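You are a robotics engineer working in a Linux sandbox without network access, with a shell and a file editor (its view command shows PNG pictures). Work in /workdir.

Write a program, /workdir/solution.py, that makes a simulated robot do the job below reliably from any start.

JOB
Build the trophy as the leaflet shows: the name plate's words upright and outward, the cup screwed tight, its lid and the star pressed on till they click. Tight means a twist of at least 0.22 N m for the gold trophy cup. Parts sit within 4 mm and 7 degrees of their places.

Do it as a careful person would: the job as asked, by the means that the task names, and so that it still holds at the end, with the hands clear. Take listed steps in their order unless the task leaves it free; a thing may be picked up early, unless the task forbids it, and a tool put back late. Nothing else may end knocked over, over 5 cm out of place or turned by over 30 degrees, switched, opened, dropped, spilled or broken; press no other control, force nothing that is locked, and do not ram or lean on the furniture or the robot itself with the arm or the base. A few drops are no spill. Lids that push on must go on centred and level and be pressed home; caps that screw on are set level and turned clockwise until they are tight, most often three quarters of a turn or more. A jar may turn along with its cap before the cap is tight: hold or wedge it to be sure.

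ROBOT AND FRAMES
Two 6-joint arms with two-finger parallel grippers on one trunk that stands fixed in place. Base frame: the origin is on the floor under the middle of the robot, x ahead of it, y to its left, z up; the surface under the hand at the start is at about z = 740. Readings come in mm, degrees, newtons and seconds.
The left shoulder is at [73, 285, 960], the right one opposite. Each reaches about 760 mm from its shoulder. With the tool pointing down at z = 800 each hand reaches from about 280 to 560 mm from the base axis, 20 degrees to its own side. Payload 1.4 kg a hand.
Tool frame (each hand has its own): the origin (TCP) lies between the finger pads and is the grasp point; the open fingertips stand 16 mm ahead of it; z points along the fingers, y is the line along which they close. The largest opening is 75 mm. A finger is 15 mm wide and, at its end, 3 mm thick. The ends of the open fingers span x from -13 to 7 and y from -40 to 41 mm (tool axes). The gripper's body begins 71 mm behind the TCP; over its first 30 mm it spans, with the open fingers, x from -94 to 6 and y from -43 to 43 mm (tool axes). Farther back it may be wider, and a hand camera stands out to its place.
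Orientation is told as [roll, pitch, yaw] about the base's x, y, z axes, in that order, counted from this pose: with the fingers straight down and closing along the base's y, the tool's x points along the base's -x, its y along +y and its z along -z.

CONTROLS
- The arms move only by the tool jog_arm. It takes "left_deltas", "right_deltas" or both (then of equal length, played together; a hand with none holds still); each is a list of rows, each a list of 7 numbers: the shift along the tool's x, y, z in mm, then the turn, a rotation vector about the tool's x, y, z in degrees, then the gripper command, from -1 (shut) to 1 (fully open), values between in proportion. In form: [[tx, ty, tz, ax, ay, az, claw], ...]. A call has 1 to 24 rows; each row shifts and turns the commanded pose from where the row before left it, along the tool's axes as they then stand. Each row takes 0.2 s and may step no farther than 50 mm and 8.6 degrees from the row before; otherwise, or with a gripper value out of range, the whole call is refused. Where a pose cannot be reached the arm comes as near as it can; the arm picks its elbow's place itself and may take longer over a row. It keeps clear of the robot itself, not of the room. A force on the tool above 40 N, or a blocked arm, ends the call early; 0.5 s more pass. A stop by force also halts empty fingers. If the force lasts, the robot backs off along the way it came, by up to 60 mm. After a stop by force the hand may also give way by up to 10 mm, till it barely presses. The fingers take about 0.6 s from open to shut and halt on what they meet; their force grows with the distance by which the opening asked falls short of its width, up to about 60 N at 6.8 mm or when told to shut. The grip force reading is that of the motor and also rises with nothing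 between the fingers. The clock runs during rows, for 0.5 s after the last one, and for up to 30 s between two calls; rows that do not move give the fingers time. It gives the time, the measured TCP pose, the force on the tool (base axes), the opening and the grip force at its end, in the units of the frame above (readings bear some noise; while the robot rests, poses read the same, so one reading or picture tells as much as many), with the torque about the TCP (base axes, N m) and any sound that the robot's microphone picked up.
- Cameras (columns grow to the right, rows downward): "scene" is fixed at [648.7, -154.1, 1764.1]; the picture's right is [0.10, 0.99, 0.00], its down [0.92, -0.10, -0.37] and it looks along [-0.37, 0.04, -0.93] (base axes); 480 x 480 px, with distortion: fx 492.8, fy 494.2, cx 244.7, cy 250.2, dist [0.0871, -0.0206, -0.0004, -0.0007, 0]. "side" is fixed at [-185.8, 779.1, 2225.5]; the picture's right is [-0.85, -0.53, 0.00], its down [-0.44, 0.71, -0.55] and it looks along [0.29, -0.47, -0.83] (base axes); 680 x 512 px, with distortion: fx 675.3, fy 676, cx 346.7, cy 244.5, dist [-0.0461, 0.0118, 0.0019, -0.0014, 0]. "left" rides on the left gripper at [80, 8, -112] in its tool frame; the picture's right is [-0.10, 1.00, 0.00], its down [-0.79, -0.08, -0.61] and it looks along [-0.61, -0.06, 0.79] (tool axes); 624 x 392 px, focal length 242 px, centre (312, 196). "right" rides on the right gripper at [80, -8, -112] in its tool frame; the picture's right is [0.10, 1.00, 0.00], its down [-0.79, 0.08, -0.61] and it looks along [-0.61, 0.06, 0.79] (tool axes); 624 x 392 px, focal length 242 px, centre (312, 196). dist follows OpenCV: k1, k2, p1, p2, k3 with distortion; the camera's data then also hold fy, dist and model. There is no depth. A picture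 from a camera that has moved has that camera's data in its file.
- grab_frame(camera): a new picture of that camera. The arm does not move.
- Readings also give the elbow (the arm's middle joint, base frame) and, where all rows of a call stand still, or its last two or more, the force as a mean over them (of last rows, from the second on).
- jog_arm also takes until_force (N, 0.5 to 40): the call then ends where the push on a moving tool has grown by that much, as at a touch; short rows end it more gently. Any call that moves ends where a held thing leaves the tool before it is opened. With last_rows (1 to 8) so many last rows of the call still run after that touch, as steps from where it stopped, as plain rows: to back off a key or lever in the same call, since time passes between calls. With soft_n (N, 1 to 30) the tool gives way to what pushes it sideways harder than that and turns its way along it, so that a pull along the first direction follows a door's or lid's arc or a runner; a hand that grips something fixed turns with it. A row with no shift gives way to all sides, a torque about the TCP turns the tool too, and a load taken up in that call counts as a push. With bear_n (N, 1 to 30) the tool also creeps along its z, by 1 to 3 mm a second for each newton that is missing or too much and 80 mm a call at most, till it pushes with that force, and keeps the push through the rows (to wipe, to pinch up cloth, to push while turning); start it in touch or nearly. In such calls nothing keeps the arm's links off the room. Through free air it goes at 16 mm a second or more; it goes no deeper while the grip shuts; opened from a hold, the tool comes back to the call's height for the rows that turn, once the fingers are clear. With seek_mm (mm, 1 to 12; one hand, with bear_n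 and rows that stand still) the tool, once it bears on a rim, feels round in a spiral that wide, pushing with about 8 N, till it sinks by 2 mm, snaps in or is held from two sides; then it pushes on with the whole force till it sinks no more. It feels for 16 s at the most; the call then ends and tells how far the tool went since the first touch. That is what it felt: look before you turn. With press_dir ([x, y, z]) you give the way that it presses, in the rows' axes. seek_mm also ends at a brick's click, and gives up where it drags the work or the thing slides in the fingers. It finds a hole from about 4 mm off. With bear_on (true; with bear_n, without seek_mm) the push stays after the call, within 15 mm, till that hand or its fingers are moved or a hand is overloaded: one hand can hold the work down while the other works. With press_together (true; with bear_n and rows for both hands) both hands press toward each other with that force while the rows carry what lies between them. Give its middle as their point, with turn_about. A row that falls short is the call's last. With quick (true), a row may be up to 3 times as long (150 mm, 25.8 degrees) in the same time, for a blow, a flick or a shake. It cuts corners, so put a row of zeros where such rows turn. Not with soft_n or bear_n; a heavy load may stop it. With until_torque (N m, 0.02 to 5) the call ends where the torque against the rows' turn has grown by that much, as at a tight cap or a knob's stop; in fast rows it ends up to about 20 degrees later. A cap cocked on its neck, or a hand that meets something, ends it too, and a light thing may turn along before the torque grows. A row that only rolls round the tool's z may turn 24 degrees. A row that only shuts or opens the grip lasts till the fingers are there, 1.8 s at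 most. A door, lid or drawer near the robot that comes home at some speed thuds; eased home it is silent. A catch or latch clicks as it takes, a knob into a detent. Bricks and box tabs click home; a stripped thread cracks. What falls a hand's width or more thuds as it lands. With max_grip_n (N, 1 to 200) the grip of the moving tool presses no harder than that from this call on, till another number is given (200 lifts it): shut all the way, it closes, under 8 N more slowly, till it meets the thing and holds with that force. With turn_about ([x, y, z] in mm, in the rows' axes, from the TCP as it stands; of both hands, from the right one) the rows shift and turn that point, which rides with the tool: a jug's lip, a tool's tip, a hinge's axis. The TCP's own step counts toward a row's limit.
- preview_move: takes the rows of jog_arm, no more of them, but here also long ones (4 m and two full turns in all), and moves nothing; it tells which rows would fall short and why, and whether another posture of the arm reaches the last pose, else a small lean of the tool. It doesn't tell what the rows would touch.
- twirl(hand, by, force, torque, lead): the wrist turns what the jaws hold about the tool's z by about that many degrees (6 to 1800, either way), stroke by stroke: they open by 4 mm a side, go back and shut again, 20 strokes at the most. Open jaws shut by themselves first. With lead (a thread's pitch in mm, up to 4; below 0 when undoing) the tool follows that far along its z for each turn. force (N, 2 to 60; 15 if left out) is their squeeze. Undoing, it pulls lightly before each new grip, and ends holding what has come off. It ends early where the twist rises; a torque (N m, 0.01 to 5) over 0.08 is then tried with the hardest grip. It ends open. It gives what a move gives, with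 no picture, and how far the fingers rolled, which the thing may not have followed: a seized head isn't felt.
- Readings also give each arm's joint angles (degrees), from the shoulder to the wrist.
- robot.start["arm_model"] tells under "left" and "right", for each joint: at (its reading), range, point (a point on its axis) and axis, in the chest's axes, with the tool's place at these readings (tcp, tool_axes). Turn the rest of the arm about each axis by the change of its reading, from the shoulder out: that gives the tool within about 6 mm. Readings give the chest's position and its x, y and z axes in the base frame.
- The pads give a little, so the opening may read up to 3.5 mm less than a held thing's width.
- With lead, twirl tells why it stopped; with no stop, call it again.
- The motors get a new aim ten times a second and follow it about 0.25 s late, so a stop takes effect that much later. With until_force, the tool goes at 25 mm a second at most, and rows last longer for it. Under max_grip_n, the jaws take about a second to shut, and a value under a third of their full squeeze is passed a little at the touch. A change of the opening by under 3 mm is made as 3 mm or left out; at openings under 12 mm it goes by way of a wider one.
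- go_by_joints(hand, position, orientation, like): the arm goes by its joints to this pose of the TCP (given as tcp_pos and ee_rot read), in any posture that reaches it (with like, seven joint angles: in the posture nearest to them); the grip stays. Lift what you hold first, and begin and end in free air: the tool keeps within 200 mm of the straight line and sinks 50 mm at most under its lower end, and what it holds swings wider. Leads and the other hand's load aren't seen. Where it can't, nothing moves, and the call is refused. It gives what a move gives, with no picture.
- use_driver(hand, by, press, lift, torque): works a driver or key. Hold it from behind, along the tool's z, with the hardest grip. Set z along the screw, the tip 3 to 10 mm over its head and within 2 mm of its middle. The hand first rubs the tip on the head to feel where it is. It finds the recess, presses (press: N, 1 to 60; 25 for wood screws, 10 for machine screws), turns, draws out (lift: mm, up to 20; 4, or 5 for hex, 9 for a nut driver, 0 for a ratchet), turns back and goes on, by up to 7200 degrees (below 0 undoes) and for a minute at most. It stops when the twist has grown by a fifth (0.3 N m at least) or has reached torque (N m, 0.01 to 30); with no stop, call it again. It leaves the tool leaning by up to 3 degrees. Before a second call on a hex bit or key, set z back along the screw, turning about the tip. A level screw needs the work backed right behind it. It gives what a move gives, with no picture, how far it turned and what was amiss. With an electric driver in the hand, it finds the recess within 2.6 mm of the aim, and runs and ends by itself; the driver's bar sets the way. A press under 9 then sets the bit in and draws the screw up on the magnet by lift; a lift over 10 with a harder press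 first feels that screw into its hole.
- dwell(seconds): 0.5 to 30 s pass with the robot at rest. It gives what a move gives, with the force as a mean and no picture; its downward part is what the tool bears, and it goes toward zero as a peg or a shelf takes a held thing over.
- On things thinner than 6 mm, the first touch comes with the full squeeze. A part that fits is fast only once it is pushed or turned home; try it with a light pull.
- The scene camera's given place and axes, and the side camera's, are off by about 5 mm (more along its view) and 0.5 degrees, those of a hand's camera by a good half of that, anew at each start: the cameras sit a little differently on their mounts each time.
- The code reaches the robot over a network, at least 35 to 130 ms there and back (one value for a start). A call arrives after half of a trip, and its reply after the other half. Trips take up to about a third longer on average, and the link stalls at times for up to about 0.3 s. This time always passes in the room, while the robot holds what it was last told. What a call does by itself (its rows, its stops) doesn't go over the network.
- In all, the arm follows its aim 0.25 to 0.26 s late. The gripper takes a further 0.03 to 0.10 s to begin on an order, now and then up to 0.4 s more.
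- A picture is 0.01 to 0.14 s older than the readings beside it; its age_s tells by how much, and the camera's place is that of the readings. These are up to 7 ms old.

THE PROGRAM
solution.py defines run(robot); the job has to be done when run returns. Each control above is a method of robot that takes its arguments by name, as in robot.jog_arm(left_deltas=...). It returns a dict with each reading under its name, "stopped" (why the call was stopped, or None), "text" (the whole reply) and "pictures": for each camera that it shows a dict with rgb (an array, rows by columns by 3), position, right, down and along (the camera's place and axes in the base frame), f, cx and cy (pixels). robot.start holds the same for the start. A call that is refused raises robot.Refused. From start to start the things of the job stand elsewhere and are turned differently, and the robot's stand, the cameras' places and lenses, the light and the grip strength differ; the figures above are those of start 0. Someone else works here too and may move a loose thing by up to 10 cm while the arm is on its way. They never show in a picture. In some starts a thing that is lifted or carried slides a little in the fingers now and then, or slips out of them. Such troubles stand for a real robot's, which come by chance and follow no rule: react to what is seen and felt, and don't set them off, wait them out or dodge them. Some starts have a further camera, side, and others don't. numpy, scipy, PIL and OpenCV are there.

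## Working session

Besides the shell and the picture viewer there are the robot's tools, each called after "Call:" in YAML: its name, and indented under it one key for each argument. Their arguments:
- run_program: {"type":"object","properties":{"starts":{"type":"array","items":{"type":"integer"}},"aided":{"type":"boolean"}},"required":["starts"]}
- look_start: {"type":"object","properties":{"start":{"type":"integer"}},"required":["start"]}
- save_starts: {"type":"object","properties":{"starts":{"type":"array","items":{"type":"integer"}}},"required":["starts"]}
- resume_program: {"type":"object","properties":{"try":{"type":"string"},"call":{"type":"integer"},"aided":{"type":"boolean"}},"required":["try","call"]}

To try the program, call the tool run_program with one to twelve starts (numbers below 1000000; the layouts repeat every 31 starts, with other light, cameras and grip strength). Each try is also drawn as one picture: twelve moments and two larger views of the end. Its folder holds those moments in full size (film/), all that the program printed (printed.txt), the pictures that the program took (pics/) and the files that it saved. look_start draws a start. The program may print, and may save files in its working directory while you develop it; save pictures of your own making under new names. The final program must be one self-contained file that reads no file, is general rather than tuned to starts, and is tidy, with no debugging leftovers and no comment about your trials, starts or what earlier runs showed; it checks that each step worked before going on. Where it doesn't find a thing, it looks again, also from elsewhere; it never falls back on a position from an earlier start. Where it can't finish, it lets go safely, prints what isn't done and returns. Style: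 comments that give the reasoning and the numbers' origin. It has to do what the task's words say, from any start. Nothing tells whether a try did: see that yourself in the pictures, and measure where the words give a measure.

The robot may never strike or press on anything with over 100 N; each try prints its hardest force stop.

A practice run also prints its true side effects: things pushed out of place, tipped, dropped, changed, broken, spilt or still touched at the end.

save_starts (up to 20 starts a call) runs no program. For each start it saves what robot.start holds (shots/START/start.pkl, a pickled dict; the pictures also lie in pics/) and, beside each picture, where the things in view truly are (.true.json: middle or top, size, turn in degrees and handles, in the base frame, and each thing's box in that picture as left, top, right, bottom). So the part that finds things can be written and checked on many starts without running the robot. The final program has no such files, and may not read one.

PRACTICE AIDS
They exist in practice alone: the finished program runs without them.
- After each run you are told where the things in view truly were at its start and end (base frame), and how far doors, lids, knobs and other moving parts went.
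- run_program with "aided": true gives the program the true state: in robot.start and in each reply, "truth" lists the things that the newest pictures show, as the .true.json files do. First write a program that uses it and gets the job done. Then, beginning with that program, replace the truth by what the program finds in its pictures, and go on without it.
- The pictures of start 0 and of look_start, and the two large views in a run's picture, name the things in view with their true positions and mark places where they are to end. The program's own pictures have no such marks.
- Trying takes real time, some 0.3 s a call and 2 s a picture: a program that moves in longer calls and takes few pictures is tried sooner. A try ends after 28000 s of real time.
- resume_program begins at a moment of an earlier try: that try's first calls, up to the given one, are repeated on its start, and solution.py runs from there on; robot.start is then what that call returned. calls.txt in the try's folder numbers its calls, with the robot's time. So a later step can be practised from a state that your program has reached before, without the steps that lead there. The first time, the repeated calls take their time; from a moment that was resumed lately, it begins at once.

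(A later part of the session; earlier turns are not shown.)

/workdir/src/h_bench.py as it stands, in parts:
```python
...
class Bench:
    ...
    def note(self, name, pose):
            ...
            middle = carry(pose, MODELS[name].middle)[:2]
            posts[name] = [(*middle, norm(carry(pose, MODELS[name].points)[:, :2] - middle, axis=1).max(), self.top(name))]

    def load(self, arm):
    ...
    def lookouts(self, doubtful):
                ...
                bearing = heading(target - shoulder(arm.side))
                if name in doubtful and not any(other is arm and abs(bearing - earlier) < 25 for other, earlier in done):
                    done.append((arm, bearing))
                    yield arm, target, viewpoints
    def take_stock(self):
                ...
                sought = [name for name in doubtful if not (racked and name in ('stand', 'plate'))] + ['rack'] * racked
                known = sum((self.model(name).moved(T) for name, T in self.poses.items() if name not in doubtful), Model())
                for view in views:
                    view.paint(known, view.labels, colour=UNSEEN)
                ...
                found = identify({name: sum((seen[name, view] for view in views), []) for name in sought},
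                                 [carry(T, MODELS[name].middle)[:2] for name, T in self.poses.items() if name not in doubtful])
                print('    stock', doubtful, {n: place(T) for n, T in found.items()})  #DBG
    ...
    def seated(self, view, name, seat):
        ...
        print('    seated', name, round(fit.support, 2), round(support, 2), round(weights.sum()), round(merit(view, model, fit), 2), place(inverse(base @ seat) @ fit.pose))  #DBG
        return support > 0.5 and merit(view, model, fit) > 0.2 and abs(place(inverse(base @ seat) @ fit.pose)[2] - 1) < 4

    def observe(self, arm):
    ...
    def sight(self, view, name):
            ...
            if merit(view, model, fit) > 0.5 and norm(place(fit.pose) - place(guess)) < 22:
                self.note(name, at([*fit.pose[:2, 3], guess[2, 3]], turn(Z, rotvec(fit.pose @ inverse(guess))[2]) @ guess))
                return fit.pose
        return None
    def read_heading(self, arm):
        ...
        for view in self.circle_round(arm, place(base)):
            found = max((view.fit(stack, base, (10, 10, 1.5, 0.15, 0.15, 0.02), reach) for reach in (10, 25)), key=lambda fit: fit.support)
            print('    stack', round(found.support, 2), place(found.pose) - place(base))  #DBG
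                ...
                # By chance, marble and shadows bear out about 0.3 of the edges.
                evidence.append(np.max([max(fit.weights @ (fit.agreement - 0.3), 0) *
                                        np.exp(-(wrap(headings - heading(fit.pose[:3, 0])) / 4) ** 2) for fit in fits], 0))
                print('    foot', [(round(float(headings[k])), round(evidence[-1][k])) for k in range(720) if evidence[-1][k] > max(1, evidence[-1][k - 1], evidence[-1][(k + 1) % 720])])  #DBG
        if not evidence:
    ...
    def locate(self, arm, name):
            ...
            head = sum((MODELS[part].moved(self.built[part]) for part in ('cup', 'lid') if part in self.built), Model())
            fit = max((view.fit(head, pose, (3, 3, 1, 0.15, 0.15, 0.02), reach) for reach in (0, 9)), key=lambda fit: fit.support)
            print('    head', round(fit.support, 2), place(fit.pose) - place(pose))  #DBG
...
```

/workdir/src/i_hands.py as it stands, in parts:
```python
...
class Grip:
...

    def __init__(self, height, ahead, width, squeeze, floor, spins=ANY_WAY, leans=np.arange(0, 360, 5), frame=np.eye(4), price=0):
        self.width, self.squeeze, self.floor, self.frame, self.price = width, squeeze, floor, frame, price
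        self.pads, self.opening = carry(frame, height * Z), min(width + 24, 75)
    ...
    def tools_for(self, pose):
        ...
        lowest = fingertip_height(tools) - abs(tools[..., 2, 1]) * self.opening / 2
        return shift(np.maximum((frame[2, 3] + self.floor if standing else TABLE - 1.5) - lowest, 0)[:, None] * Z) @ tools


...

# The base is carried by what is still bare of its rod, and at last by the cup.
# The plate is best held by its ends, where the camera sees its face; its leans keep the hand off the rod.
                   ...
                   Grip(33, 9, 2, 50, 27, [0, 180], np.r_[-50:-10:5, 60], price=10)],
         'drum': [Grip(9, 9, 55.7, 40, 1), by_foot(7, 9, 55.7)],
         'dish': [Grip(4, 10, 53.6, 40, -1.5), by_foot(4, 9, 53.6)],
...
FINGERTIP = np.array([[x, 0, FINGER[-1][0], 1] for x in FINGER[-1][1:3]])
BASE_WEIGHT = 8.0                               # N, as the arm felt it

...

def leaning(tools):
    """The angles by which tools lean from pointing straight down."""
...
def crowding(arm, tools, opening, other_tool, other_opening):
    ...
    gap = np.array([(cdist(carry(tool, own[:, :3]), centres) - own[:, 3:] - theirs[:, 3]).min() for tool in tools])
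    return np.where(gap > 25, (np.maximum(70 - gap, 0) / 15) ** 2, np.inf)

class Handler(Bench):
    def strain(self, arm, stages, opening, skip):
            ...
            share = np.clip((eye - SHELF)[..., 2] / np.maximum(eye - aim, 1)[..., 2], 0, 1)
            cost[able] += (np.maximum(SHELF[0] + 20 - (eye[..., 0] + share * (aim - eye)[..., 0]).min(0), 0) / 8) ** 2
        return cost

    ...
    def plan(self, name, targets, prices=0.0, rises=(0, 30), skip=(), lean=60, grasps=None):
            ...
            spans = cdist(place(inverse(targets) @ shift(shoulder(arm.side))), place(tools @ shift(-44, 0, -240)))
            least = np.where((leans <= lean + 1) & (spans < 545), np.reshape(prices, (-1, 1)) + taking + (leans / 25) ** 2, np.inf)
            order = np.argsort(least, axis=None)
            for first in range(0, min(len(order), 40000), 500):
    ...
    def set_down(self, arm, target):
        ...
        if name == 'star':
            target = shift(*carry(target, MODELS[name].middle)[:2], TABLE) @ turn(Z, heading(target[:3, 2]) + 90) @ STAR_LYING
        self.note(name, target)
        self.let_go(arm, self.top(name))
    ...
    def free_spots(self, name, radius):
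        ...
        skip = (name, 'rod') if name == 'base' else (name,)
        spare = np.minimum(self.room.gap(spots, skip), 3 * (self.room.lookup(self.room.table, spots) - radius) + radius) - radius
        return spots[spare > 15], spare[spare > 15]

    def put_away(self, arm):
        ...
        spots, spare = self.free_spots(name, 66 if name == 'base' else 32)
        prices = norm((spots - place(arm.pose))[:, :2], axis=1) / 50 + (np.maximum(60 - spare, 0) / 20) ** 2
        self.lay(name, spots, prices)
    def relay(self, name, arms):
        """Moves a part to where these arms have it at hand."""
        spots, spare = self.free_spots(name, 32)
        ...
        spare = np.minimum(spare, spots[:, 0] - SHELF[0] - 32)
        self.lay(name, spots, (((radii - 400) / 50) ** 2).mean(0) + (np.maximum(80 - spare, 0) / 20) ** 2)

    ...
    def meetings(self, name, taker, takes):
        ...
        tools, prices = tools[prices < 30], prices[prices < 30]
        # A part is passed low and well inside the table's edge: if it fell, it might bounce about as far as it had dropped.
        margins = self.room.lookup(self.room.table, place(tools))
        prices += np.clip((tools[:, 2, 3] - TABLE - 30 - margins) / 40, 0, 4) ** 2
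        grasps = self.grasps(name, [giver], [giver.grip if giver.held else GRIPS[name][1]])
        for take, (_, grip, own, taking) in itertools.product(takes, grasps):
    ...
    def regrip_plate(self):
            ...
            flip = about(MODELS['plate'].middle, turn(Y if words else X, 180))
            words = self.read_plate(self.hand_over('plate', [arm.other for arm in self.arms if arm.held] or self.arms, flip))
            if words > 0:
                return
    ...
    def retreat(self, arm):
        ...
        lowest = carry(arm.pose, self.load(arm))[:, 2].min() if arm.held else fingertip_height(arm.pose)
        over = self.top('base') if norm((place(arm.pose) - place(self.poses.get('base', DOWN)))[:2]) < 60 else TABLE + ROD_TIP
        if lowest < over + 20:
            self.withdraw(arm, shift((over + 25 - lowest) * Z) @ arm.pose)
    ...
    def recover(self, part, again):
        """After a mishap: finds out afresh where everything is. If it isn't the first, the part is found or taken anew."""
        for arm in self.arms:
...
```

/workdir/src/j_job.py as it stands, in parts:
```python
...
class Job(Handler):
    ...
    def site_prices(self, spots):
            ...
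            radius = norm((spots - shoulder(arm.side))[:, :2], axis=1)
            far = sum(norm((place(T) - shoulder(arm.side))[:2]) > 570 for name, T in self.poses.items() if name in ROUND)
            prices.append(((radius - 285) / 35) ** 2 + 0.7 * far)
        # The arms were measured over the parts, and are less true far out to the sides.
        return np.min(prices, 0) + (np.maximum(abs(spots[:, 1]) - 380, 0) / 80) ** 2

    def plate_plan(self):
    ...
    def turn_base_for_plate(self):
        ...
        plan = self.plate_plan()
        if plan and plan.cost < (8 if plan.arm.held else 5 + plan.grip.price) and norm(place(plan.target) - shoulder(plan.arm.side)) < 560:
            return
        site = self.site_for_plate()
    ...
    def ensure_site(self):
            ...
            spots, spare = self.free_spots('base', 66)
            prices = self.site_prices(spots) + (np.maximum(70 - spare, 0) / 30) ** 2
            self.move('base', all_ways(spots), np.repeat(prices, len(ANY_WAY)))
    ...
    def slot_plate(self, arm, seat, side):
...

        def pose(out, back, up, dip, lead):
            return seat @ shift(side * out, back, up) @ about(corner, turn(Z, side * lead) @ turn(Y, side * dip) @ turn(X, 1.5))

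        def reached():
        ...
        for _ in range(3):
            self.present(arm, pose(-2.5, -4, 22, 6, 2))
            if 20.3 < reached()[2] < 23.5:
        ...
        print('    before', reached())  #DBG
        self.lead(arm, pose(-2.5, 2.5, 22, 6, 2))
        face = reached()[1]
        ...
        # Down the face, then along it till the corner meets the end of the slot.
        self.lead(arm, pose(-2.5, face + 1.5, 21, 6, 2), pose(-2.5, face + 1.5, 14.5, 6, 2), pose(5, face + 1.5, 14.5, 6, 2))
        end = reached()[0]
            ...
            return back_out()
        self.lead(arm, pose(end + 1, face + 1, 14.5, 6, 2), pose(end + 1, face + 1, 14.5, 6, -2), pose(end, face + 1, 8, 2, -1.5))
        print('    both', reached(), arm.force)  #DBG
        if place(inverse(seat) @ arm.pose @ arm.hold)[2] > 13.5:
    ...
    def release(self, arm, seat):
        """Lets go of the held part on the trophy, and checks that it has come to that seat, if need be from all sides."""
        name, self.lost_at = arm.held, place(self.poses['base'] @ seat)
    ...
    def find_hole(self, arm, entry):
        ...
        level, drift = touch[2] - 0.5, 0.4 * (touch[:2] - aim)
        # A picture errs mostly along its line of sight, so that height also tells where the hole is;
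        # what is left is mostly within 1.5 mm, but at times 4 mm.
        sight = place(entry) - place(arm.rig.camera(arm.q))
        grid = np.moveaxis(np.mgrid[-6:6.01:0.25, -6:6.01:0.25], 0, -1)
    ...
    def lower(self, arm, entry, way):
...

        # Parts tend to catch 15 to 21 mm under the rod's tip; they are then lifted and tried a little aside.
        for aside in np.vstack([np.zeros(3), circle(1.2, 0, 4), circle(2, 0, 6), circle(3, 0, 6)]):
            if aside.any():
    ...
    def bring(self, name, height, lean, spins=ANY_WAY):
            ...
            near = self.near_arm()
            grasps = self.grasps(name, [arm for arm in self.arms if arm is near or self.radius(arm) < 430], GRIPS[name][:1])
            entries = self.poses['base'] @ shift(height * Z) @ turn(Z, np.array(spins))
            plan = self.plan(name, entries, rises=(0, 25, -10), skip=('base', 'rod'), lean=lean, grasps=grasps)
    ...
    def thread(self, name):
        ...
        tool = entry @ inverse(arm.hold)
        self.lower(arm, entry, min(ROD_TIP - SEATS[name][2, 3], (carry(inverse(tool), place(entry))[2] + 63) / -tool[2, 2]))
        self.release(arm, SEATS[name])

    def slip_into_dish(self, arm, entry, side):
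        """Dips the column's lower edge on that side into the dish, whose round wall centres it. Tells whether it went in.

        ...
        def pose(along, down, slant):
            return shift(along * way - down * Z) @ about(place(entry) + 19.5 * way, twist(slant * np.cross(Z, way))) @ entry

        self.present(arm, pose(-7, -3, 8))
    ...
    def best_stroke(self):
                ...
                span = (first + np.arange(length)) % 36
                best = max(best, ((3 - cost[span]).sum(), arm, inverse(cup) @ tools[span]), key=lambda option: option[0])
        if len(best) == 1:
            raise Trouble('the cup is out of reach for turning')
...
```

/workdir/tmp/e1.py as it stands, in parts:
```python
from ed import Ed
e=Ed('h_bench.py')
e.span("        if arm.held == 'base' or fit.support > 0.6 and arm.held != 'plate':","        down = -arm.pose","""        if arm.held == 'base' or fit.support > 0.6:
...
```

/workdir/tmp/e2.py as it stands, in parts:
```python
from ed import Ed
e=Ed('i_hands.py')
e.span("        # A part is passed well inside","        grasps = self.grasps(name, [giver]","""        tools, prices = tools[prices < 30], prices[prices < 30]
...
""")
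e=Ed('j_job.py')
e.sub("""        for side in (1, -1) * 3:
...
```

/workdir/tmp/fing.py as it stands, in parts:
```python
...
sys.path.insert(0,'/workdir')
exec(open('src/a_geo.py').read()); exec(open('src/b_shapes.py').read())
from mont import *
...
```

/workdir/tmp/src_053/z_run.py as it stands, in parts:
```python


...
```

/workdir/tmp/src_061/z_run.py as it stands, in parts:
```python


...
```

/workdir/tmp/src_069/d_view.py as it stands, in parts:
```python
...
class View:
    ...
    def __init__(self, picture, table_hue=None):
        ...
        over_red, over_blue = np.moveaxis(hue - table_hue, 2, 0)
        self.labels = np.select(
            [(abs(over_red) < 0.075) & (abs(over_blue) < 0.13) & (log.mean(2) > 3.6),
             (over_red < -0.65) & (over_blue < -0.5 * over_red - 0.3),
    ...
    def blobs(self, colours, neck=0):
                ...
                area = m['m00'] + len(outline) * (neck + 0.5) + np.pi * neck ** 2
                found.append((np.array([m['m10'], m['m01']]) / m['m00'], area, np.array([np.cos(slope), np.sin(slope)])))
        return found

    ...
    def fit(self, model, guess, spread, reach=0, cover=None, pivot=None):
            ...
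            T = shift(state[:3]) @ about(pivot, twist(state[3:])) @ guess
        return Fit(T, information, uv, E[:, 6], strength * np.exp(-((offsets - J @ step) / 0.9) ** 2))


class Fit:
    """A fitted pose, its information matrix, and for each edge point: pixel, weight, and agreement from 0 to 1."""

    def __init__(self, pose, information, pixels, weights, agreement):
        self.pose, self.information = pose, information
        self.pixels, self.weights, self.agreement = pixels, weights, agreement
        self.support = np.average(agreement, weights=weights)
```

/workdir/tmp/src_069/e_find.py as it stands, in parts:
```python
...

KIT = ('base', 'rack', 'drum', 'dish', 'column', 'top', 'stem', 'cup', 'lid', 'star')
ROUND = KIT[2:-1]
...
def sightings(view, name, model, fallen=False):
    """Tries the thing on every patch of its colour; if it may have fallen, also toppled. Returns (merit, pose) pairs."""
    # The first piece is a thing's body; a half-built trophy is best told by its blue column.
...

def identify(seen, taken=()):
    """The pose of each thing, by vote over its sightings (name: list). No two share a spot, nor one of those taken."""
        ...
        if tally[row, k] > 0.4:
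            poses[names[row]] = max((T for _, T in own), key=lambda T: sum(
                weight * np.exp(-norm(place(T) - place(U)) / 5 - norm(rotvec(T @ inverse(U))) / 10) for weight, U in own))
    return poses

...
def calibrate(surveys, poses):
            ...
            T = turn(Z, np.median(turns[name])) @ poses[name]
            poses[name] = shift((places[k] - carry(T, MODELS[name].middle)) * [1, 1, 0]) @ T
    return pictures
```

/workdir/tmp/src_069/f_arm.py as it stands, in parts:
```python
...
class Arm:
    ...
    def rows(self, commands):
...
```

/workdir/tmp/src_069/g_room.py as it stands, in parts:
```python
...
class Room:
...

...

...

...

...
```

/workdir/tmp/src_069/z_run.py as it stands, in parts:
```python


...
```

```bash
cd /workdir && cp -r src tmp/src_070 && cat > tmp/e3.py <<'EOF'
from ed import Ed
e=Ed('a_geo.py')
e.s='''"""Builds the trophy with two soft arms and their hand cameras.

The arms read their poses some millimetres and degrees off, while the parts have about 1 mm of play. So:
1. Both arms look at the kit from several postures, which finds the parts and measures the arms' errors.
2. Each part is looked at again from close by before it is taken, and in the fingers afterwards.
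3. The last millimetres are felt out: the plate along the block, the other parts by light taps.
4. A picture checks each part on its seat; the twist tells that the cup is tight, and a click that
   lid and star are home. After any mishap the robot takes stock and begins that step anew.
"""

'''+e.s; e.save()

e=Ed('d_view.py')
e.sub("""                found.append((np.array([m['m10'], m['m01']]) / m['m00'], area, np.array([np.cos(slope), np.sin(slope)])))
""","""                middle = np.array([m['m10'], m['m01']]) / m['m00']
                found.append((middle, area, np.array([np.cos(slope), np.sin(slope)])))
""")
e.sub("""        self.labels = np.select(
""","""        # The bounds lie between the ratios of the table and of the kit's red, blue, gold and grey.
        self.labels = np.select(
""")
e.sub("""        return Fit(T, information, uv, E[:, 6], strength * np.exp(-((offsets - J @ step) / 0.9) ** 2))

""","""        return Fit(T, information, uv, E[:, 6], strength * np.exp(-((offsets - J @ step) / 0.9) ** 2))

    def best_fit(self, model, guess, spread, reaches):
        \"\"\"The best borne out of the fits with these reaches: a wide search may also find a wrong edge.\"\"\"
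        return max((self.fit(model, guess, spread, reach) for reach in reaches), key=lambda fit: fit.support)

""")
e.sub('''    """A fitted pose, its information matrix, and for each edge point: pixel, weight, and agreement from 0 to 1."""
''','''    """A fitted pose, its information matrix, and for each edge point: pixel, weight, and agreement from 0 to 1.

    support, the mean agreement, is over 0.6 for a thing in plain view and about 0.3 by chance.
    """
''')

e=Ed('e_find.py')
e.sub('''"""Tries the thing on every patch of its colour; if it may have fallen, also toppled. Returns (merit, pose) pairs."""''',
      '''"""(merit, pose) of the thing tried on every patch of its colour; if it may have fallen, also toppled."""''')
e.sub("""            poses[names[row]] = max((T for _, T in own), key=lambda T: sum(
                weight * np.exp(-norm(place(T) - place(U)) / 5 - norm(rotvec(T @ inverse(U))) / 10) for weight, U in own))
""","""            poses[names[row]] = max((T for _, T in own), key=lambda T: sum(weight * akin(T, U) for weight, U in own))
""")
e.sub("""def identify(seen""","""def akin(T, U):
    \"\"\"1 for equal poses; falls off over the 5 mm and 10 degrees by which single sightings differ.\"\"\"
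    return np.exp(-norm(place(T) - place(U)) / 5 - norm(rotvec(T @ inverse(U))) / 10)


def identify(seen""")
e.sub("""            poses[name] = shift((places[k] - carry(T, MODELS[name].middle)) * [1, 1, 0]) @ T
    return pictures
""","""            poses[name] = shift((places[k] - carry(T, MODELS[name].middle)) * [1, 1, 0]) @ T
""")
e.sub("""KIT = ('base',""","""# 'rack' is the stand with the name plate in it.
KIT = ('base',""")

e=Ed('f_arm.py')
e.sub("""            poses = chain(self.side, np.linspace(a, b, int(max(norm(place(step)) / 42, norm(rotvec(step)) / 7.5)) + 2))[0]
""","""            count = int(max(norm(place(step)) / 42, norm(rotvec(step)) / 7.5)) + 1
            poses = chain(self.side, np.linspace(a, b, count + 1))[0]
""")

e=Ed('g_room.py')
e.sub("""        # Walls may stand anywhere round the table but between it and the robot; what stands within its outline is lower.
""","""        # Walls may stand anywhere round the table but between it and the robot. What hides a piece of
        # table within its outline is a lower board, such as the leaflet.
""")
e.sub("""        self.walls, self.boards, self.table = (distance(blocked) for blocked in (behind & ~within | (free == 0), behind & within, table == 0))
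""","""        self.walls = distance(behind & ~within | (free == 0))
        self.boards = distance(behind & within)
        self.table = distance(table == 0)
""")
e.sub('''"""Distance from the robot's shelf and shoulders, both where they are and where its controller keeps off them."""''',
      '''"""Distance from the robot's shelf and shoulders, both truly and as its controller reckons it."""''')
e.sub("""        stations = [(radius, z, tilt) for z, tilt in ((880, 0), (880, 30), (960, 10), (1020, 20), (1100, 35), (1180, 50))
                    for radius in (260, 340, 420, 500)]
""","""        # Postures to go by, from just over the parts to over the finished trophy; the higher, the more the tool leans.
        stations = [(radius, z, tilt)
                    for z, tilt in ((880, 0), (880, 30), (960, 10), (1020, 20), (1100, 35), (1180, 50))
                    for radius in (260, 340, 420, 500)]
""")
e.sub("""        ways += [[*first, *way[:-1], *last[::-1], goal] for way in ways for first, last in ((up, ()), ((), down), (up, down))]
""","""        ways += [[*first, *way[:-1], *last[::-1], goal]
                 for way in ways for first, last in ((up, ()), ((), down), (up, down))]

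        def length(way):
            return norm(np.diff([start, *way], axis=0) * [2, 1, 1, 0.6, 0.6, 0.3], axis=1).sum()
""")
e.sub("""sorted(ways, key=lambda way: norm(np.diff([start, *way], axis=0) * [2, 1, 1, 0.6, 0.6, 0.3], axis=1).sum()):""","sorted(ways, key=length):")
e.sub("""            needed = np.minimum(25, np.minimum(gaps[0] + 0.15 * travelled, gaps[-1] + 0.15 * (travelled[-1] - travelled)) - 4)
""","""            possible = np.minimum(gaps[0] + 0.15 * travelled, gaps[-1] + 0.15 * (travelled[-1] - travelled))
            needed = np.minimum(25, possible - 4)
""")

e=Ed('h_bench.py')
e.sub("""            posts[name] = [(*middle, norm(carry(pose, MODELS[name].points)[:, :2] - middle, axis=1).max(), self.top(name))]
""","""            radius = norm(carry(pose, MODELS[name].points)[:, :2] - middle, axis=1).max()
            posts[name] = [(*middle, radius, self.top(name))]
""")
e.sub("""                if name in doubtful and not any(other is arm and abs(bearing - earlier) < 25 for other, earlier in done):
""","""                covered = any(other is arm and abs(bearing - earlier) < 25 for other, earlier in done)
                if name in doubtful and not covered:
""")
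e.sub("""                known = sum((self.model(name).moved(T) for name, T in self.poses.items() if name not in doubtful), Model())
""","""                sure = {name: T for name, T in self.poses.items() if name not in doubtful}
                known = sum((self.model(name).moved(T) for name, T in sure.items()), Model())
""")
e.sub("""[carry(T, MODELS[name].middle)[:2] for name, T in self.poses.items() if name not in doubtful])""","""[carry(T, MODELS[name].middle)[:2] for name, T in sure.items()])""")
e.sub("""        return support > 0.5 and merit(view, model, fit) > 0.2 and abs(place(inverse(base @ seat) @ fit.pose)[2] - 1) < 4
""","""        height = place(inverse(base @ seat) @ fit.pose)[2]
        return support > 0.5 and merit(view, model, fit) > 0.2 and -3 < height < 5
""")
e.sub("""                self.note(name, at([*fit.pose[:2, 3], guess[2, 3]], turn(Z, rotvec(fit.pose @ inverse(guess))[2]) @ guess))
""","""                turned = turn(Z, rotvec(fit.pose @ inverse(guess))[2]) @ guess
                self.note(name, at([*fit.pose[:2, 3], guess[2, 3]], turned))
""")
e.sub("""max((view.fit(stack, base, (10, 10, 1.5, 0.15, 0.15, 0.02), reach) for reach in (10, 25)), key=lambda fit: fit.support)""","""view.best_fit(stack, base, (10, 10, 1.5, 0.15, 0.15, 0.02), (10, 25))""")
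e.sub("""                evidence.append(np.max([max(fit.weights @ (fit.agreement - 0.3), 0) *
                                        np.exp(-(wrap(headings - heading(fit.pose[:3, 0])) / 4) ** 2) for fit in fits], 0))
""","""                votes = [max(fit.weights @ (fit.agreement - 0.3), 0) *
                         np.exp(-(wrap(headings - heading(fit.pose[:3, 0])) / 4) ** 2) for fit in fits]
                evidence.append(np.max(votes, 0))
""")
e.sub("""max((view.fit(head, pose, (3, 3, 1, 0.15, 0.15, 0.02), reach) for reach in (0, 9)), key=lambda fit: fit.support)""","""view.best_fit(head, pose, (3, 3, 1, 0.15, 0.15, 0.02), (0, 9))""")

e=Ed('i_hands.py')
e.sub("""floor, spins=ANY_WAY, leans=np.arange(0, 360, 5), frame=np.eye(4), price=0):""","""floor,
                 spins=ANY_WAY, leans=np.arange(0, 360, 5), frame=np.eye(4), price=0):""")
e.sub("""        return shift(np.maximum((frame[2, 3] + self.floor if standing else TABLE - 1.5) - lowest, 0)[:, None] * Z) @ tools
""","""        floor = frame[2, 3] + self.floor if standing else TABLE - 1.5
        return shift(np.maximum(floor - lowest, 0)[:, None] * Z) @ tools
""")
e.span("# The base is carried by what","         'drum': [Grip(9","""# Heights and widths are the models'. A part's first grip is for putting it in, its second for holding it out.
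# The base is carried by what is still bare of its rod, and at last by the cup.
# The plate is best held by its ends, where the camera sees its face, and else by its faces; the leans
# keep the hand off the rod. The star is held out by its lower points, and has four more grips for moving it.
GRIPS = {'base': [*(Grip(125, 0, 6, 60, floor) for floor in (62, 134, 163)),
                  Grip(214, 2, 55.2, 60, 180, leans=[-15, 0, 15])],
         'plate': [Grip(33, 9, 62, 50, 27, [90], np.arange(40, 65, 5)),
                   Grip(33, 14, 62, 50, 0, [90, 270], np.r_[75:106:5, 255:286:5]),
                   Grip(33, 9, 2, 50, 27, [0, 180], np.r_[-50:-10:5, 60], price=10)],
""")
e.sub("""BASE_WEIGHT = 8.0                               # N, as the arm felt it""","""BASE_WEIGHT = 8.0                               # N, weighed by the arm""")
e.sub("""            cost[able] = (np.maximum(14 - spare, 0) / 5) ** 2 + ((q[0, :, 4] - 90) / 30) ** 2 + (q[0, :, 5] / 80) ** 2 + \\
                np.where(gap > 1, (np.maximum(15 - gap, 0) / 7) ** 2, np.inf)
""","""            # Best are 14 degrees to each joint's limit, a straight wrist, and 15 mm to everything.
            cost[able] = lack(spare, 14, 5) + ((q[0, :, 4] - 90) / 30) ** 2 + (q[0, :, 5] / 80) ** 2
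            cost[able] += np.where(gap > 1, lack(gap, 15, 7), np.inf)
""")
e.sub("""            cost[able] += (np.maximum(SHELF[0] + 20 - (eye[..., 0] + share * (aim - eye)[..., 0]).min(0), 0) / 8) ** 2
""","""            cost[able] += lack((eye[..., 0] + share * (aim - eye)[..., 0]).min(0), SHELF[0] + 20, 8)
""")
e.sub("""def leaning(tools):""","""def lack(value, wanted, unit):
    \"\"\"The price of a value that falls short of the wanted one. A price of 1 is a slight drawback, 10 a grave one.\"\"\"
    return (np.maximum(wanted - value, 0) / unit) ** 2


def leaning(tools):""")
e.sub("np.where(gap > 25, (np.maximum(70 - gap, 0) / 15) ** 2, np.inf)","np.where(gap > 25, lack(gap, 70, 15), np.inf)")
e.sub("""            least = np.where((leans <= lean + 1) & (spans < 545), np.reshape(prices, (-1, 1)) + taking + (leans / 25) ** 2, np.inf)
""","""            least = np.reshape(prices, (-1, 1)) + taking + (leans / 25) ** 2
            least = np.where((leans <= lean + 1) & (spans < 545), least, np.inf)
""")
e.sub("""            target = shift(*carry(target, MODELS[name].middle)[:2], TABLE) @ turn(Z, heading(target[:3, 2]) + 90) @ STAR_LYING
""","""            middle = carry(target, MODELS[name].middle)
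            target = shift(*middle[:2], TABLE) @ turn(Z, heading(target[:3, 2]) + 90) @ STAR_LYING
""")
e.sub("""        spare = np.minimum(self.room.gap(spots, skip), 3 * (self.room.lookup(self.room.table, spots) - radius) + radius) - radius
""","""        # A hand needs no room at the table's edge, so a mm to spare counts threefold there.
        spare = np.minimum(self.room.gap(spots, skip) - radius, 3 * (self.room.lookup(self.room.table, spots) - radius))
""")
e.sub("/ 50 + (np.maximum(60 - spare, 0) / 20) ** 2","/ 50 + lack(spare, 60, 20)")
e.sub(".mean(0) + (np.maximum(80 - spare, 0) / 20) ** 2)",".mean(0) + lack(spare, 80, 20))")
e.sub('''"""Moves a part to where these arms have it at hand."""''','''"""Moves a part to where these arms have it at hand: 400 mm out, mid-way in the reach of an upright tool."""''')
e.sub("""        # A part is passed low and well inside the table's edge: if it fell, it might bounce about as far as it had dropped.
        margins = self.room.lookup(self.room.table, place(tools))
        prices += np.clip((tools[:, 2, 3] - TABLE - 30 - margins) / 40, 0, 4) ** 2
""","""        # A part is passed low and well inside the table's edge: what falls may bounce about as far as it dropped.
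        margins = self.room.lookup(self.room.table, place(tools))
        prices += np.minimum(lack(margins, tools[:, 2, 3] - TABLE - 30, 40), 16)
""")
e.sub("""            words = self.read_plate(self.hand_over('plate', [arm.other for arm in self.arms if arm.held] or self.arms, flip))
""","""            takers = [arm.other for arm in self.arms if arm.held] or self.arms
            words = self.read_plate(self.hand_over('plate', takers, flip))
""")
e.sub("""        over = self.top('base') if norm((place(arm.pose) - place(self.poses.get('base', DOWN)))[:2]) < 60 else TABLE + ROD_TIP
""","""        at_trophy = 'base' in self.poses and norm((place(arm.pose) - place(self.poses['base']))[:2]) < 60
        over = self.top('base') if at_trophy else TABLE + ROD_TIP
""")
e.sub('''"""After a mishap: finds out afresh where everything is. If it isn't the first, the part is found or taken anew."""''',
      '''"""Finds out afresh where everything is. After a repeated mishap, the part is also found or taken anew."""''')

e=Ed('j_job.py')
e.sub("""            far = sum(norm((place(T) - shoulder(arm.side))[:2]) > 570 for name, T in self.poses.items() if name in ROUND)
""","""            # An upright tool reaches that high from about 220 to 345 mm out; a part beyond 570 mm has to be relayed.
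            far = sum(norm((place(T) - shoulder(arm.side))[:2]) > 570
                      for name, T in self.poses.items() if name in ROUND)
""")
e.sub("""        # The arms were measured over the parts, and are less true far out to the sides.
        return np.min(prices, 0) + (np.maximum(abs(spots[:, 1]) - 380, 0) / 80) ** 2
""","""        # The survey measures the arms over the parts, so they are less true far out to the sides.
        return np.min(prices, 0) + lack(380, abs(spots[:, 1]), 80)
""")
e.sub("""        prices = np.minimum(self.site_prices(spots), 12) + (np.maximum(90 - spare, 0) / 30) ** 2 + \\
            np.minimum((np.maximum(farthest - 520, 0) / 25) ** 2, 20)
""","""        prices = np.minimum(self.site_prices(spots), 12) + lack(spare, 90, 30) + np.minimum(lack(520, farthest, 25), 20)
""")
e.sub("self.site_prices(spots) + (np.maximum(70 - spare, 0) / 30) ** 2","self.site_prices(spots) + lack(spare, 70, 30)")
e.sub("""        if plan and plan.cost < (8 if plan.arm.held else 5 + plan.grip.price) and norm(place(plan.target) - shoulder(plan.arm.side)) < 560:
""","""        easy = plan and plan.cost < (8 if plan.arm.held else 5 + plan.grip.price)
        if easy and norm(place(plan.target) - shoulder(plan.arm.side)) < 560:
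""")
e.sub("""        def pose(out, back, up, dip, lead):
            return seat @ shift(side * out, back, up) @ about(corner, turn(Z, side * lead) @ turn(Y, side * dip) @ turn(X, 1.5))
""","""        def pose(out, back, up, dip=6, lead=2):
            \"\"\"That corner's offset from its place, and the degrees by which it dips and leads toward the block.\"\"\"
            slant = turn(Z, side * lead) @ turn(Y, side * dip) @ turn(X, 1.5)
            return seat @ shift(side * out, back, up) @ about(corner, slant)
""")
e.sub("pose(-2.5, -4, 22, 6, 2)","pose(-2.5, -4, 22)")
e.sub("pose(-2.5, 2.5, 22, 6, 2)","pose(-2.5, 2.5, 22)")
e.sub("pose(-2.5, face + 1.5, 21, 6, 2), pose(-2.5, face + 1.5, 14.5, 6, 2), pose(5, face + 1.5, 14.5, 6, 2))","pose(-2.5, face + 1.5, 21), pose(-2.5, face + 1.5, 14.5), pose(5, face + 1.5, 14.5))")
e.sub("""        self.lead(arm, pose(end + 1, face + 1, 14.5, 6, 2), pose(end + 1, face + 1, 14.5, 6, -2), pose(end, face + 1, 8, 2, -1.5))
""","""        # The other corner is swung against the face, and dips in.
        self.lead(arm, pose(end + 1, face + 1, 14.5), pose(end + 1, face + 1, 14.5, lead=-2),
                  pose(end, face + 1, 8, dip=2, lead=-1.5))
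""")
e.sub('''"""Lets go of the held part on the trophy, and checks that it has come to that seat, if need be from all sides."""''',
      '''"""Lets go of the held part on the trophy, and checks that it is on that seat, if need be from all sides."""''')
e.sub("""            grasps = self.grasps(name, [arm for arm in self.arms if arm is near or self.radius(arm) < 430], GRIPS[name][:1])
""","""            arms = [arm for arm in self.arms if arm is near or self.radius(arm) < 430]
            grasps = self.grasps(name, arms, GRIPS[name][:1])
""")
e.sub("""        self.lower(arm, entry, min(ROD_TIP - SEATS[name][2, 3], (carry(inverse(tool), place(entry))[2] + 63) / -tool[2, 2]))
""","""        room = (carry(inverse(tool), place(entry))[2] + 71 - 8) / -tool[2, 2]       # the palm is 71 mm behind the TCP
        self.lower(arm, entry, min(ROD_TIP - SEATS[name][2, 3], room))
""")
e.sub('''"""Dips the column's lower edge on that side into the dish, whose round wall centres it. Tells whether it went in.''',
      '''"""Dips the column's foot on that side into the dish, whose round wall centres it. Tells whether it went in.''')
e.sub("""            return shift(along * way - down * Z) @ about(place(entry) + 19.5 * way, twist(slant * np.cross(Z, way))) @ entry
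""","""            edge = place(entry) + 19.5 * way
            return shift(along * way - down * Z) @ about(edge, twist(slant * np.cross(Z, way))) @ entry
""")
e.sub("""                best = max(best, ((3 - cost[span]).sum(), arm, inverse(cup) @ tools[span]), key=lambda option: option[0])
""","""                if (worth := (3 - cost[span]).sum()) > best[0]:
                    best = worth, arm, inverse(cup) @ tools[span]
""")
e.sub("""        # Parts tend to catch 15 to 21 mm under the rod's tip; they are then lifted and tried a little aside.
""","""        # A part may catch on the rod's upper 26 mm; it is then lifted and tried a little aside.
""")
e.sub("""        # A picture errs mostly along its line of sight, so that height also tells where the hole is;
        # what is left is mostly within 1.5 mm, but at times 4 mm.
""","""        # A picture errs mostly along its line of sight, so that height also tells where the hole is. What
        # is left is about a pixel or two (1.5 mm), with a long tail for a camera that is a degree askew.
""")
EOF
PYTHONPATH=. python tmp/e3.py && python build.py final && awk 'length>120{print NR": "$0}' solution.py; grep -n "#" solution.py | grep -v -- "-----" | sed -E 's/^([0-9]+):\s*/\1 /; s/ +/ /g' | cut -c1-170
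```

```text
23 # Geometry. Poses are 4 x 4 matrices; lengths are in mm, angles in degrees.
26 TABLE = 740.0 # height of the work top, from the job sheet
28 DOWN = np.diag([-1.0, 1.0, -1.0, 1.0]) # the tool's axes at roll = pitch = yaw = 0
107 # The arms' kinematics in closed form. Link lengths and joint ranges are those of
108 # robot.start["arm_model"], less its third joint, which is locked; the elbow is kept 8 degrees
109 # short of straight. side is 1 (left) or -1.
158 # Shapes. Each piece tells what lies inside it, which edges it offers to an eye (points,
159 # tangents, weights) and which point sets make up its outline.
162 GREEN, GREY, GOLD, RED, BLUE = range(5) # colour classes; GOLD takes in wood, GREY black and white
163 SKIN = 0.15 # an edge must not be hidden by its own surface
201 # The outline of the flanks: ring points where the surface turns away from the eye.
277 # Distances along a line of sight at which it is tested for cover: fine near the edge itself.
320 # The kit and the gripper, as measured in close-up pictures. A part's origin is the middle of
321 # its underside, with z up as it stands in the finished trophy.
324 BORE = 3.15 # radius of the holes that go over the 6 mm rod
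325 ROD_TIP = 169.0 # above the table
326 THREAD = 4.5 # the cup's way down its thread: turns, and mm
328 STAR_MIDDLE = 30.0 # above the peg's end
364 # Lying down, the star rests on its collar and its top point, which tips it by 5.5 degrees.
368 # The tilts at which a part that has fallen can come to rest, by its outline. Drum and column are alike at both ends.
386 MOUNTS = {1: shift(80, 7.85, -111.1) @ twist([-28.43, -31.37, 91.75]), # hand cameras in the tool frame
396 # Pictures: colour classes, and the fit of a model's edges.
399 UNSEEN = 5 # class of the pixels that the hand itself covers
420 # Log ratios of the channels are the same in light and shade. Counted from the table's own
421 # ratios, they don't depend on a camera's colour cast either.
428 # The bounds lie between the ratios of the table and of the kit's red, blue, gold and grey.
435 # Edges are looked for in brightness and, with more weight, in hue: shadows have none.
527 # The logarithm shifts an edge to its dark side, so its exact place is taken from plain values.
571 # Neighbouring points share their errors, so each counts as if it were off by a pixel.
597 # Finding things on the table, and measuring the arms' errors by them.
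600 # 'rack' is the stand with the name plate in it.
603 STANDING = (10, 10, 10, 0.02, 0.02, 0.02) # spreads for View.fit: a round part on the table
604 TURNED = (10, 10, 10, 0.02, 0.02, 10) # the same for a thing whose heading shows
605 SYMMETRY = {'base': 4, 'rack': 2, 'stand': 2, 'plate': 2, 'star': 5} # headings with nearly the same outline
615 # The first piece is a thing's body; a half-built trophy is best told by its blue column.
618 # A patch may run into a neighbour's, the robot's shelf or a deep shadow, so patches are also cut at their necks.
696 SAG = np.array([0, 0.4, 0.3, 0.9, 2.4, 0]) / 300 # degrees per mm of the hand's lever, measured
816 # Blur may make a small thing look a few percent larger or smaller: nearer or farther.
829 # Moving one arm. Its joints are soft and stick, so moves are worked out joint by joint.
848 # Measured per joint: the angle by which it stops short of its aim, the play of its gear
849 # to either side, and its stiffness in N m per degree.
851 DRAG_PER_MM = np.array([0, 0.001, 0, 0, 0, 0]) # the shoulder's grows with the reach
854 SCATTER = np.array([0.12, 0.2, 0.2, 0.17, 0.14, 0.14]) # degrees by which its stop varies
859 self.held, self.hold = None, None # the thing in the fingers and its pose in the tool frame
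860 self.grip, self.first_hold = None, None # how it was gripped, and its pose then
861 self.unsure = False # whether its present pose is in doubt
863 self.width = 0.0 # the opening at which the jaws last came to a halt
864 self.push = np.zeros(3) # force that the tool is to exert, in N
942 # A force is made by aiming each joint off by its share of the torque, so the tool stays put.
979 # Elbow and wrist stop less surely as the arm straightens.
1011 # A joint that is still aimed past its goal would creep on at the jaws' jolt.
1031 # Free space, and ways through it.
1034 SHELF = np.array([158.0, 0, 865]) # the upper front edge of the robot's own shelf, from its pictures
1064 CELL, CORNER, CELLS = 10.0, np.array([0.0, -900.0]), (110, 180) # a grid over the arms' reach
1067 self.posts = {} # name -> [(x, y, radius, top)]
1085 disc = cv2.getStructuringElement(cv2.MORPH_ELLIPSE, (13, 13)) # fills in what the parts hide
1089 # Walls may stand anywhere round the table but between it and the robot. What hides a piece of
1090 # table within its outline is a lower board, such as the leaflet.
1109 # The leaflet stands on the table, 265 mm high, and leans back by a third of that.
1151 # Postures to go by, from just over the parts to over the finished trophy; the higher, the more the tool leans.
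1161 # Beside something tall, the hand has to go straight up first or come straight down.
1179 # Near its ends a way can't be asked to keep much clearer than the ends themselves.
1191 # The bench: what is known of the things on it, and how to look at them.
1194 # Each part's pose in the finished trophy, from the leaflet and the parts' heights.
1199 # Viewpoints for measuring an arm: bearing from the line to the parts, radius, height, tilt, swing, roll.
1200 # They stay above the rod (z = 909) and bring every joint into play.
1204 # Viewpoints for finding things again: a few first, then more.
1216 self.lost_at = 400 * X # where a thing last left the fingers unbidden
1217 self.poses, self.built = {}, {} # poses of the loose things, and of the parts on the base in its frame
1218 self.clicked = set() # the parts that were heard to click home
1299 # The fingers cover the lower half of the picture.
1313 # Until the things are known, nothing may sweep lower than the rod's tip.
1364 # A thing that has been moved may be anywhere within 100 mm of where it was.
1426 # Edges that the trophy has without the part prove nothing: the lid's rim looks like the cup's.
1454 # An outline looks much the same at another tilt, so a sudden swivel is only believed if all else fails.
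1472 # Ink is what is darker than its surroundings. The words darken the face by 6 to 14 percent, and as
1473 # their capitals stand over the small letters, their centre lies about 3 mm above the plate's.
1505 # By chance, marble and shadows bear out about 0.3 of the edges.
1522 # A camera that is a degree askew sees foot and rim 4 mm out of line, and the rim is what counts.
1530 # Fetching things and setting them down.
1548 pad = shift(0.45 * ahead - 4, 0, ahead) # on the finger's slanting middle line
1555 # The jaws close level, but round a part that lies on its side they may turn by 30 degrees.
1573 # Heights and widths are the models'. A part's first grip is for putting it in, its second for holding it out.
1574 # The base is carried by what is still bare of its rod, and at last by the cup.
1575 # The plate is best held by its ends, where the camera sees its face, and else by its faces; the leans
1576 # keep the hand off the rod. The star is held out by its lower points, and has four more grips for moving it.
1592 BASE_WEIGHT = 8.0 # N, weighed by the arm
1594 # A way to move a thing: the arm, its grip, the tool's pose in the thing's frame, and where to.
1640 # Best are 14 degrees to each joint's limit, a straight wrist, and 15 mm to everything.
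1643 # The robot's shelf shouldn't come between the camera and what the fingers hold.
1674 # A first sieve: the wrist can't be farther from the shoulder than the arm is long.
1696 # The pads give by up to 3.5 mm.
1715 # The last mm go straight down: fingertips that meet the table stay where they meet it.
1721 arm.press(7) # or the fingertips would ride up over its 2 mm
1750 # If the thing has shifted in the fingers, the table will turn it back; only its height matters.
1768 # A hand needs no room at the table's edge, so a mm to spare counts threefold there.
1790 # Held along its axis, the star is stood on its peg at a slant, from which it sinks flat.
1815 # A part is passed low and well inside the table's edge: what falls may bounce about as far as it dropped.
1820 # The star's points leave so little to hold that it has to be taken in an easy, well measured posture.
1835 takes = takes[(leaning(takes) < 1) & (abs(takes[:, 0, 1]) > 0.999)] # across the jaws that hold it
1868 # Each pass changes the edge that is held and, unless the words are merely upside down, the face.
1924 # The job.
1933 self.turned, self.twists = 0, [] # how far the cup has been turned, and the twists read on the way
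1946 # An upright tool reaches that high from about 220 to 345 mm out; a part beyond 570 mm has to be relayed.
1950 # The survey measures the arms over the parts, so they are less true far out to the sides.
1960 # Should the base be shifted while one hand holds the plate, the other has to be able to reach it.
2041 # Down the face, then along it till the corner meets the end of the slot.
2046 # The other corner is swung against the face, and dips in.
2064 # Taken by its faces, straight from the stand, the plate is seen edge on and can't be read.
2103 # A first tap beside the hole tells the height at which the part is stopped.
2107 # A picture errs mostly along its line of sight, so that height also tells where the hole is. What
2108 # is left is about a pixel or two (1.5 mm), with a long tail for a camera that is a degree askew.
2114 self.observe(arm) # each tap may swivel the part a little between the pads
2139 # A part may catch on the rod's upper 26 mm; it is then lifted and tried a little aside.
2153 # Farther out than 430 mm an arm stops too unsurely to find a hole.
2159 # An awkward posture is also a less well measured one, so a second handling pays.
2186 room = (carry(inverse(tool), place(entry))[2] + 71 - 8) / -tool[2, 2] # the palm is 71 mm behind the TCP
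2263 # The first turn is loose, so it shows what the joints' friction adds to the reading.
2265 # A base that walks round one of its corners drags the hand aside, and would tip.
```

```bash
cd /workdir && python build.py x7.py
```

```text
(no output)
```

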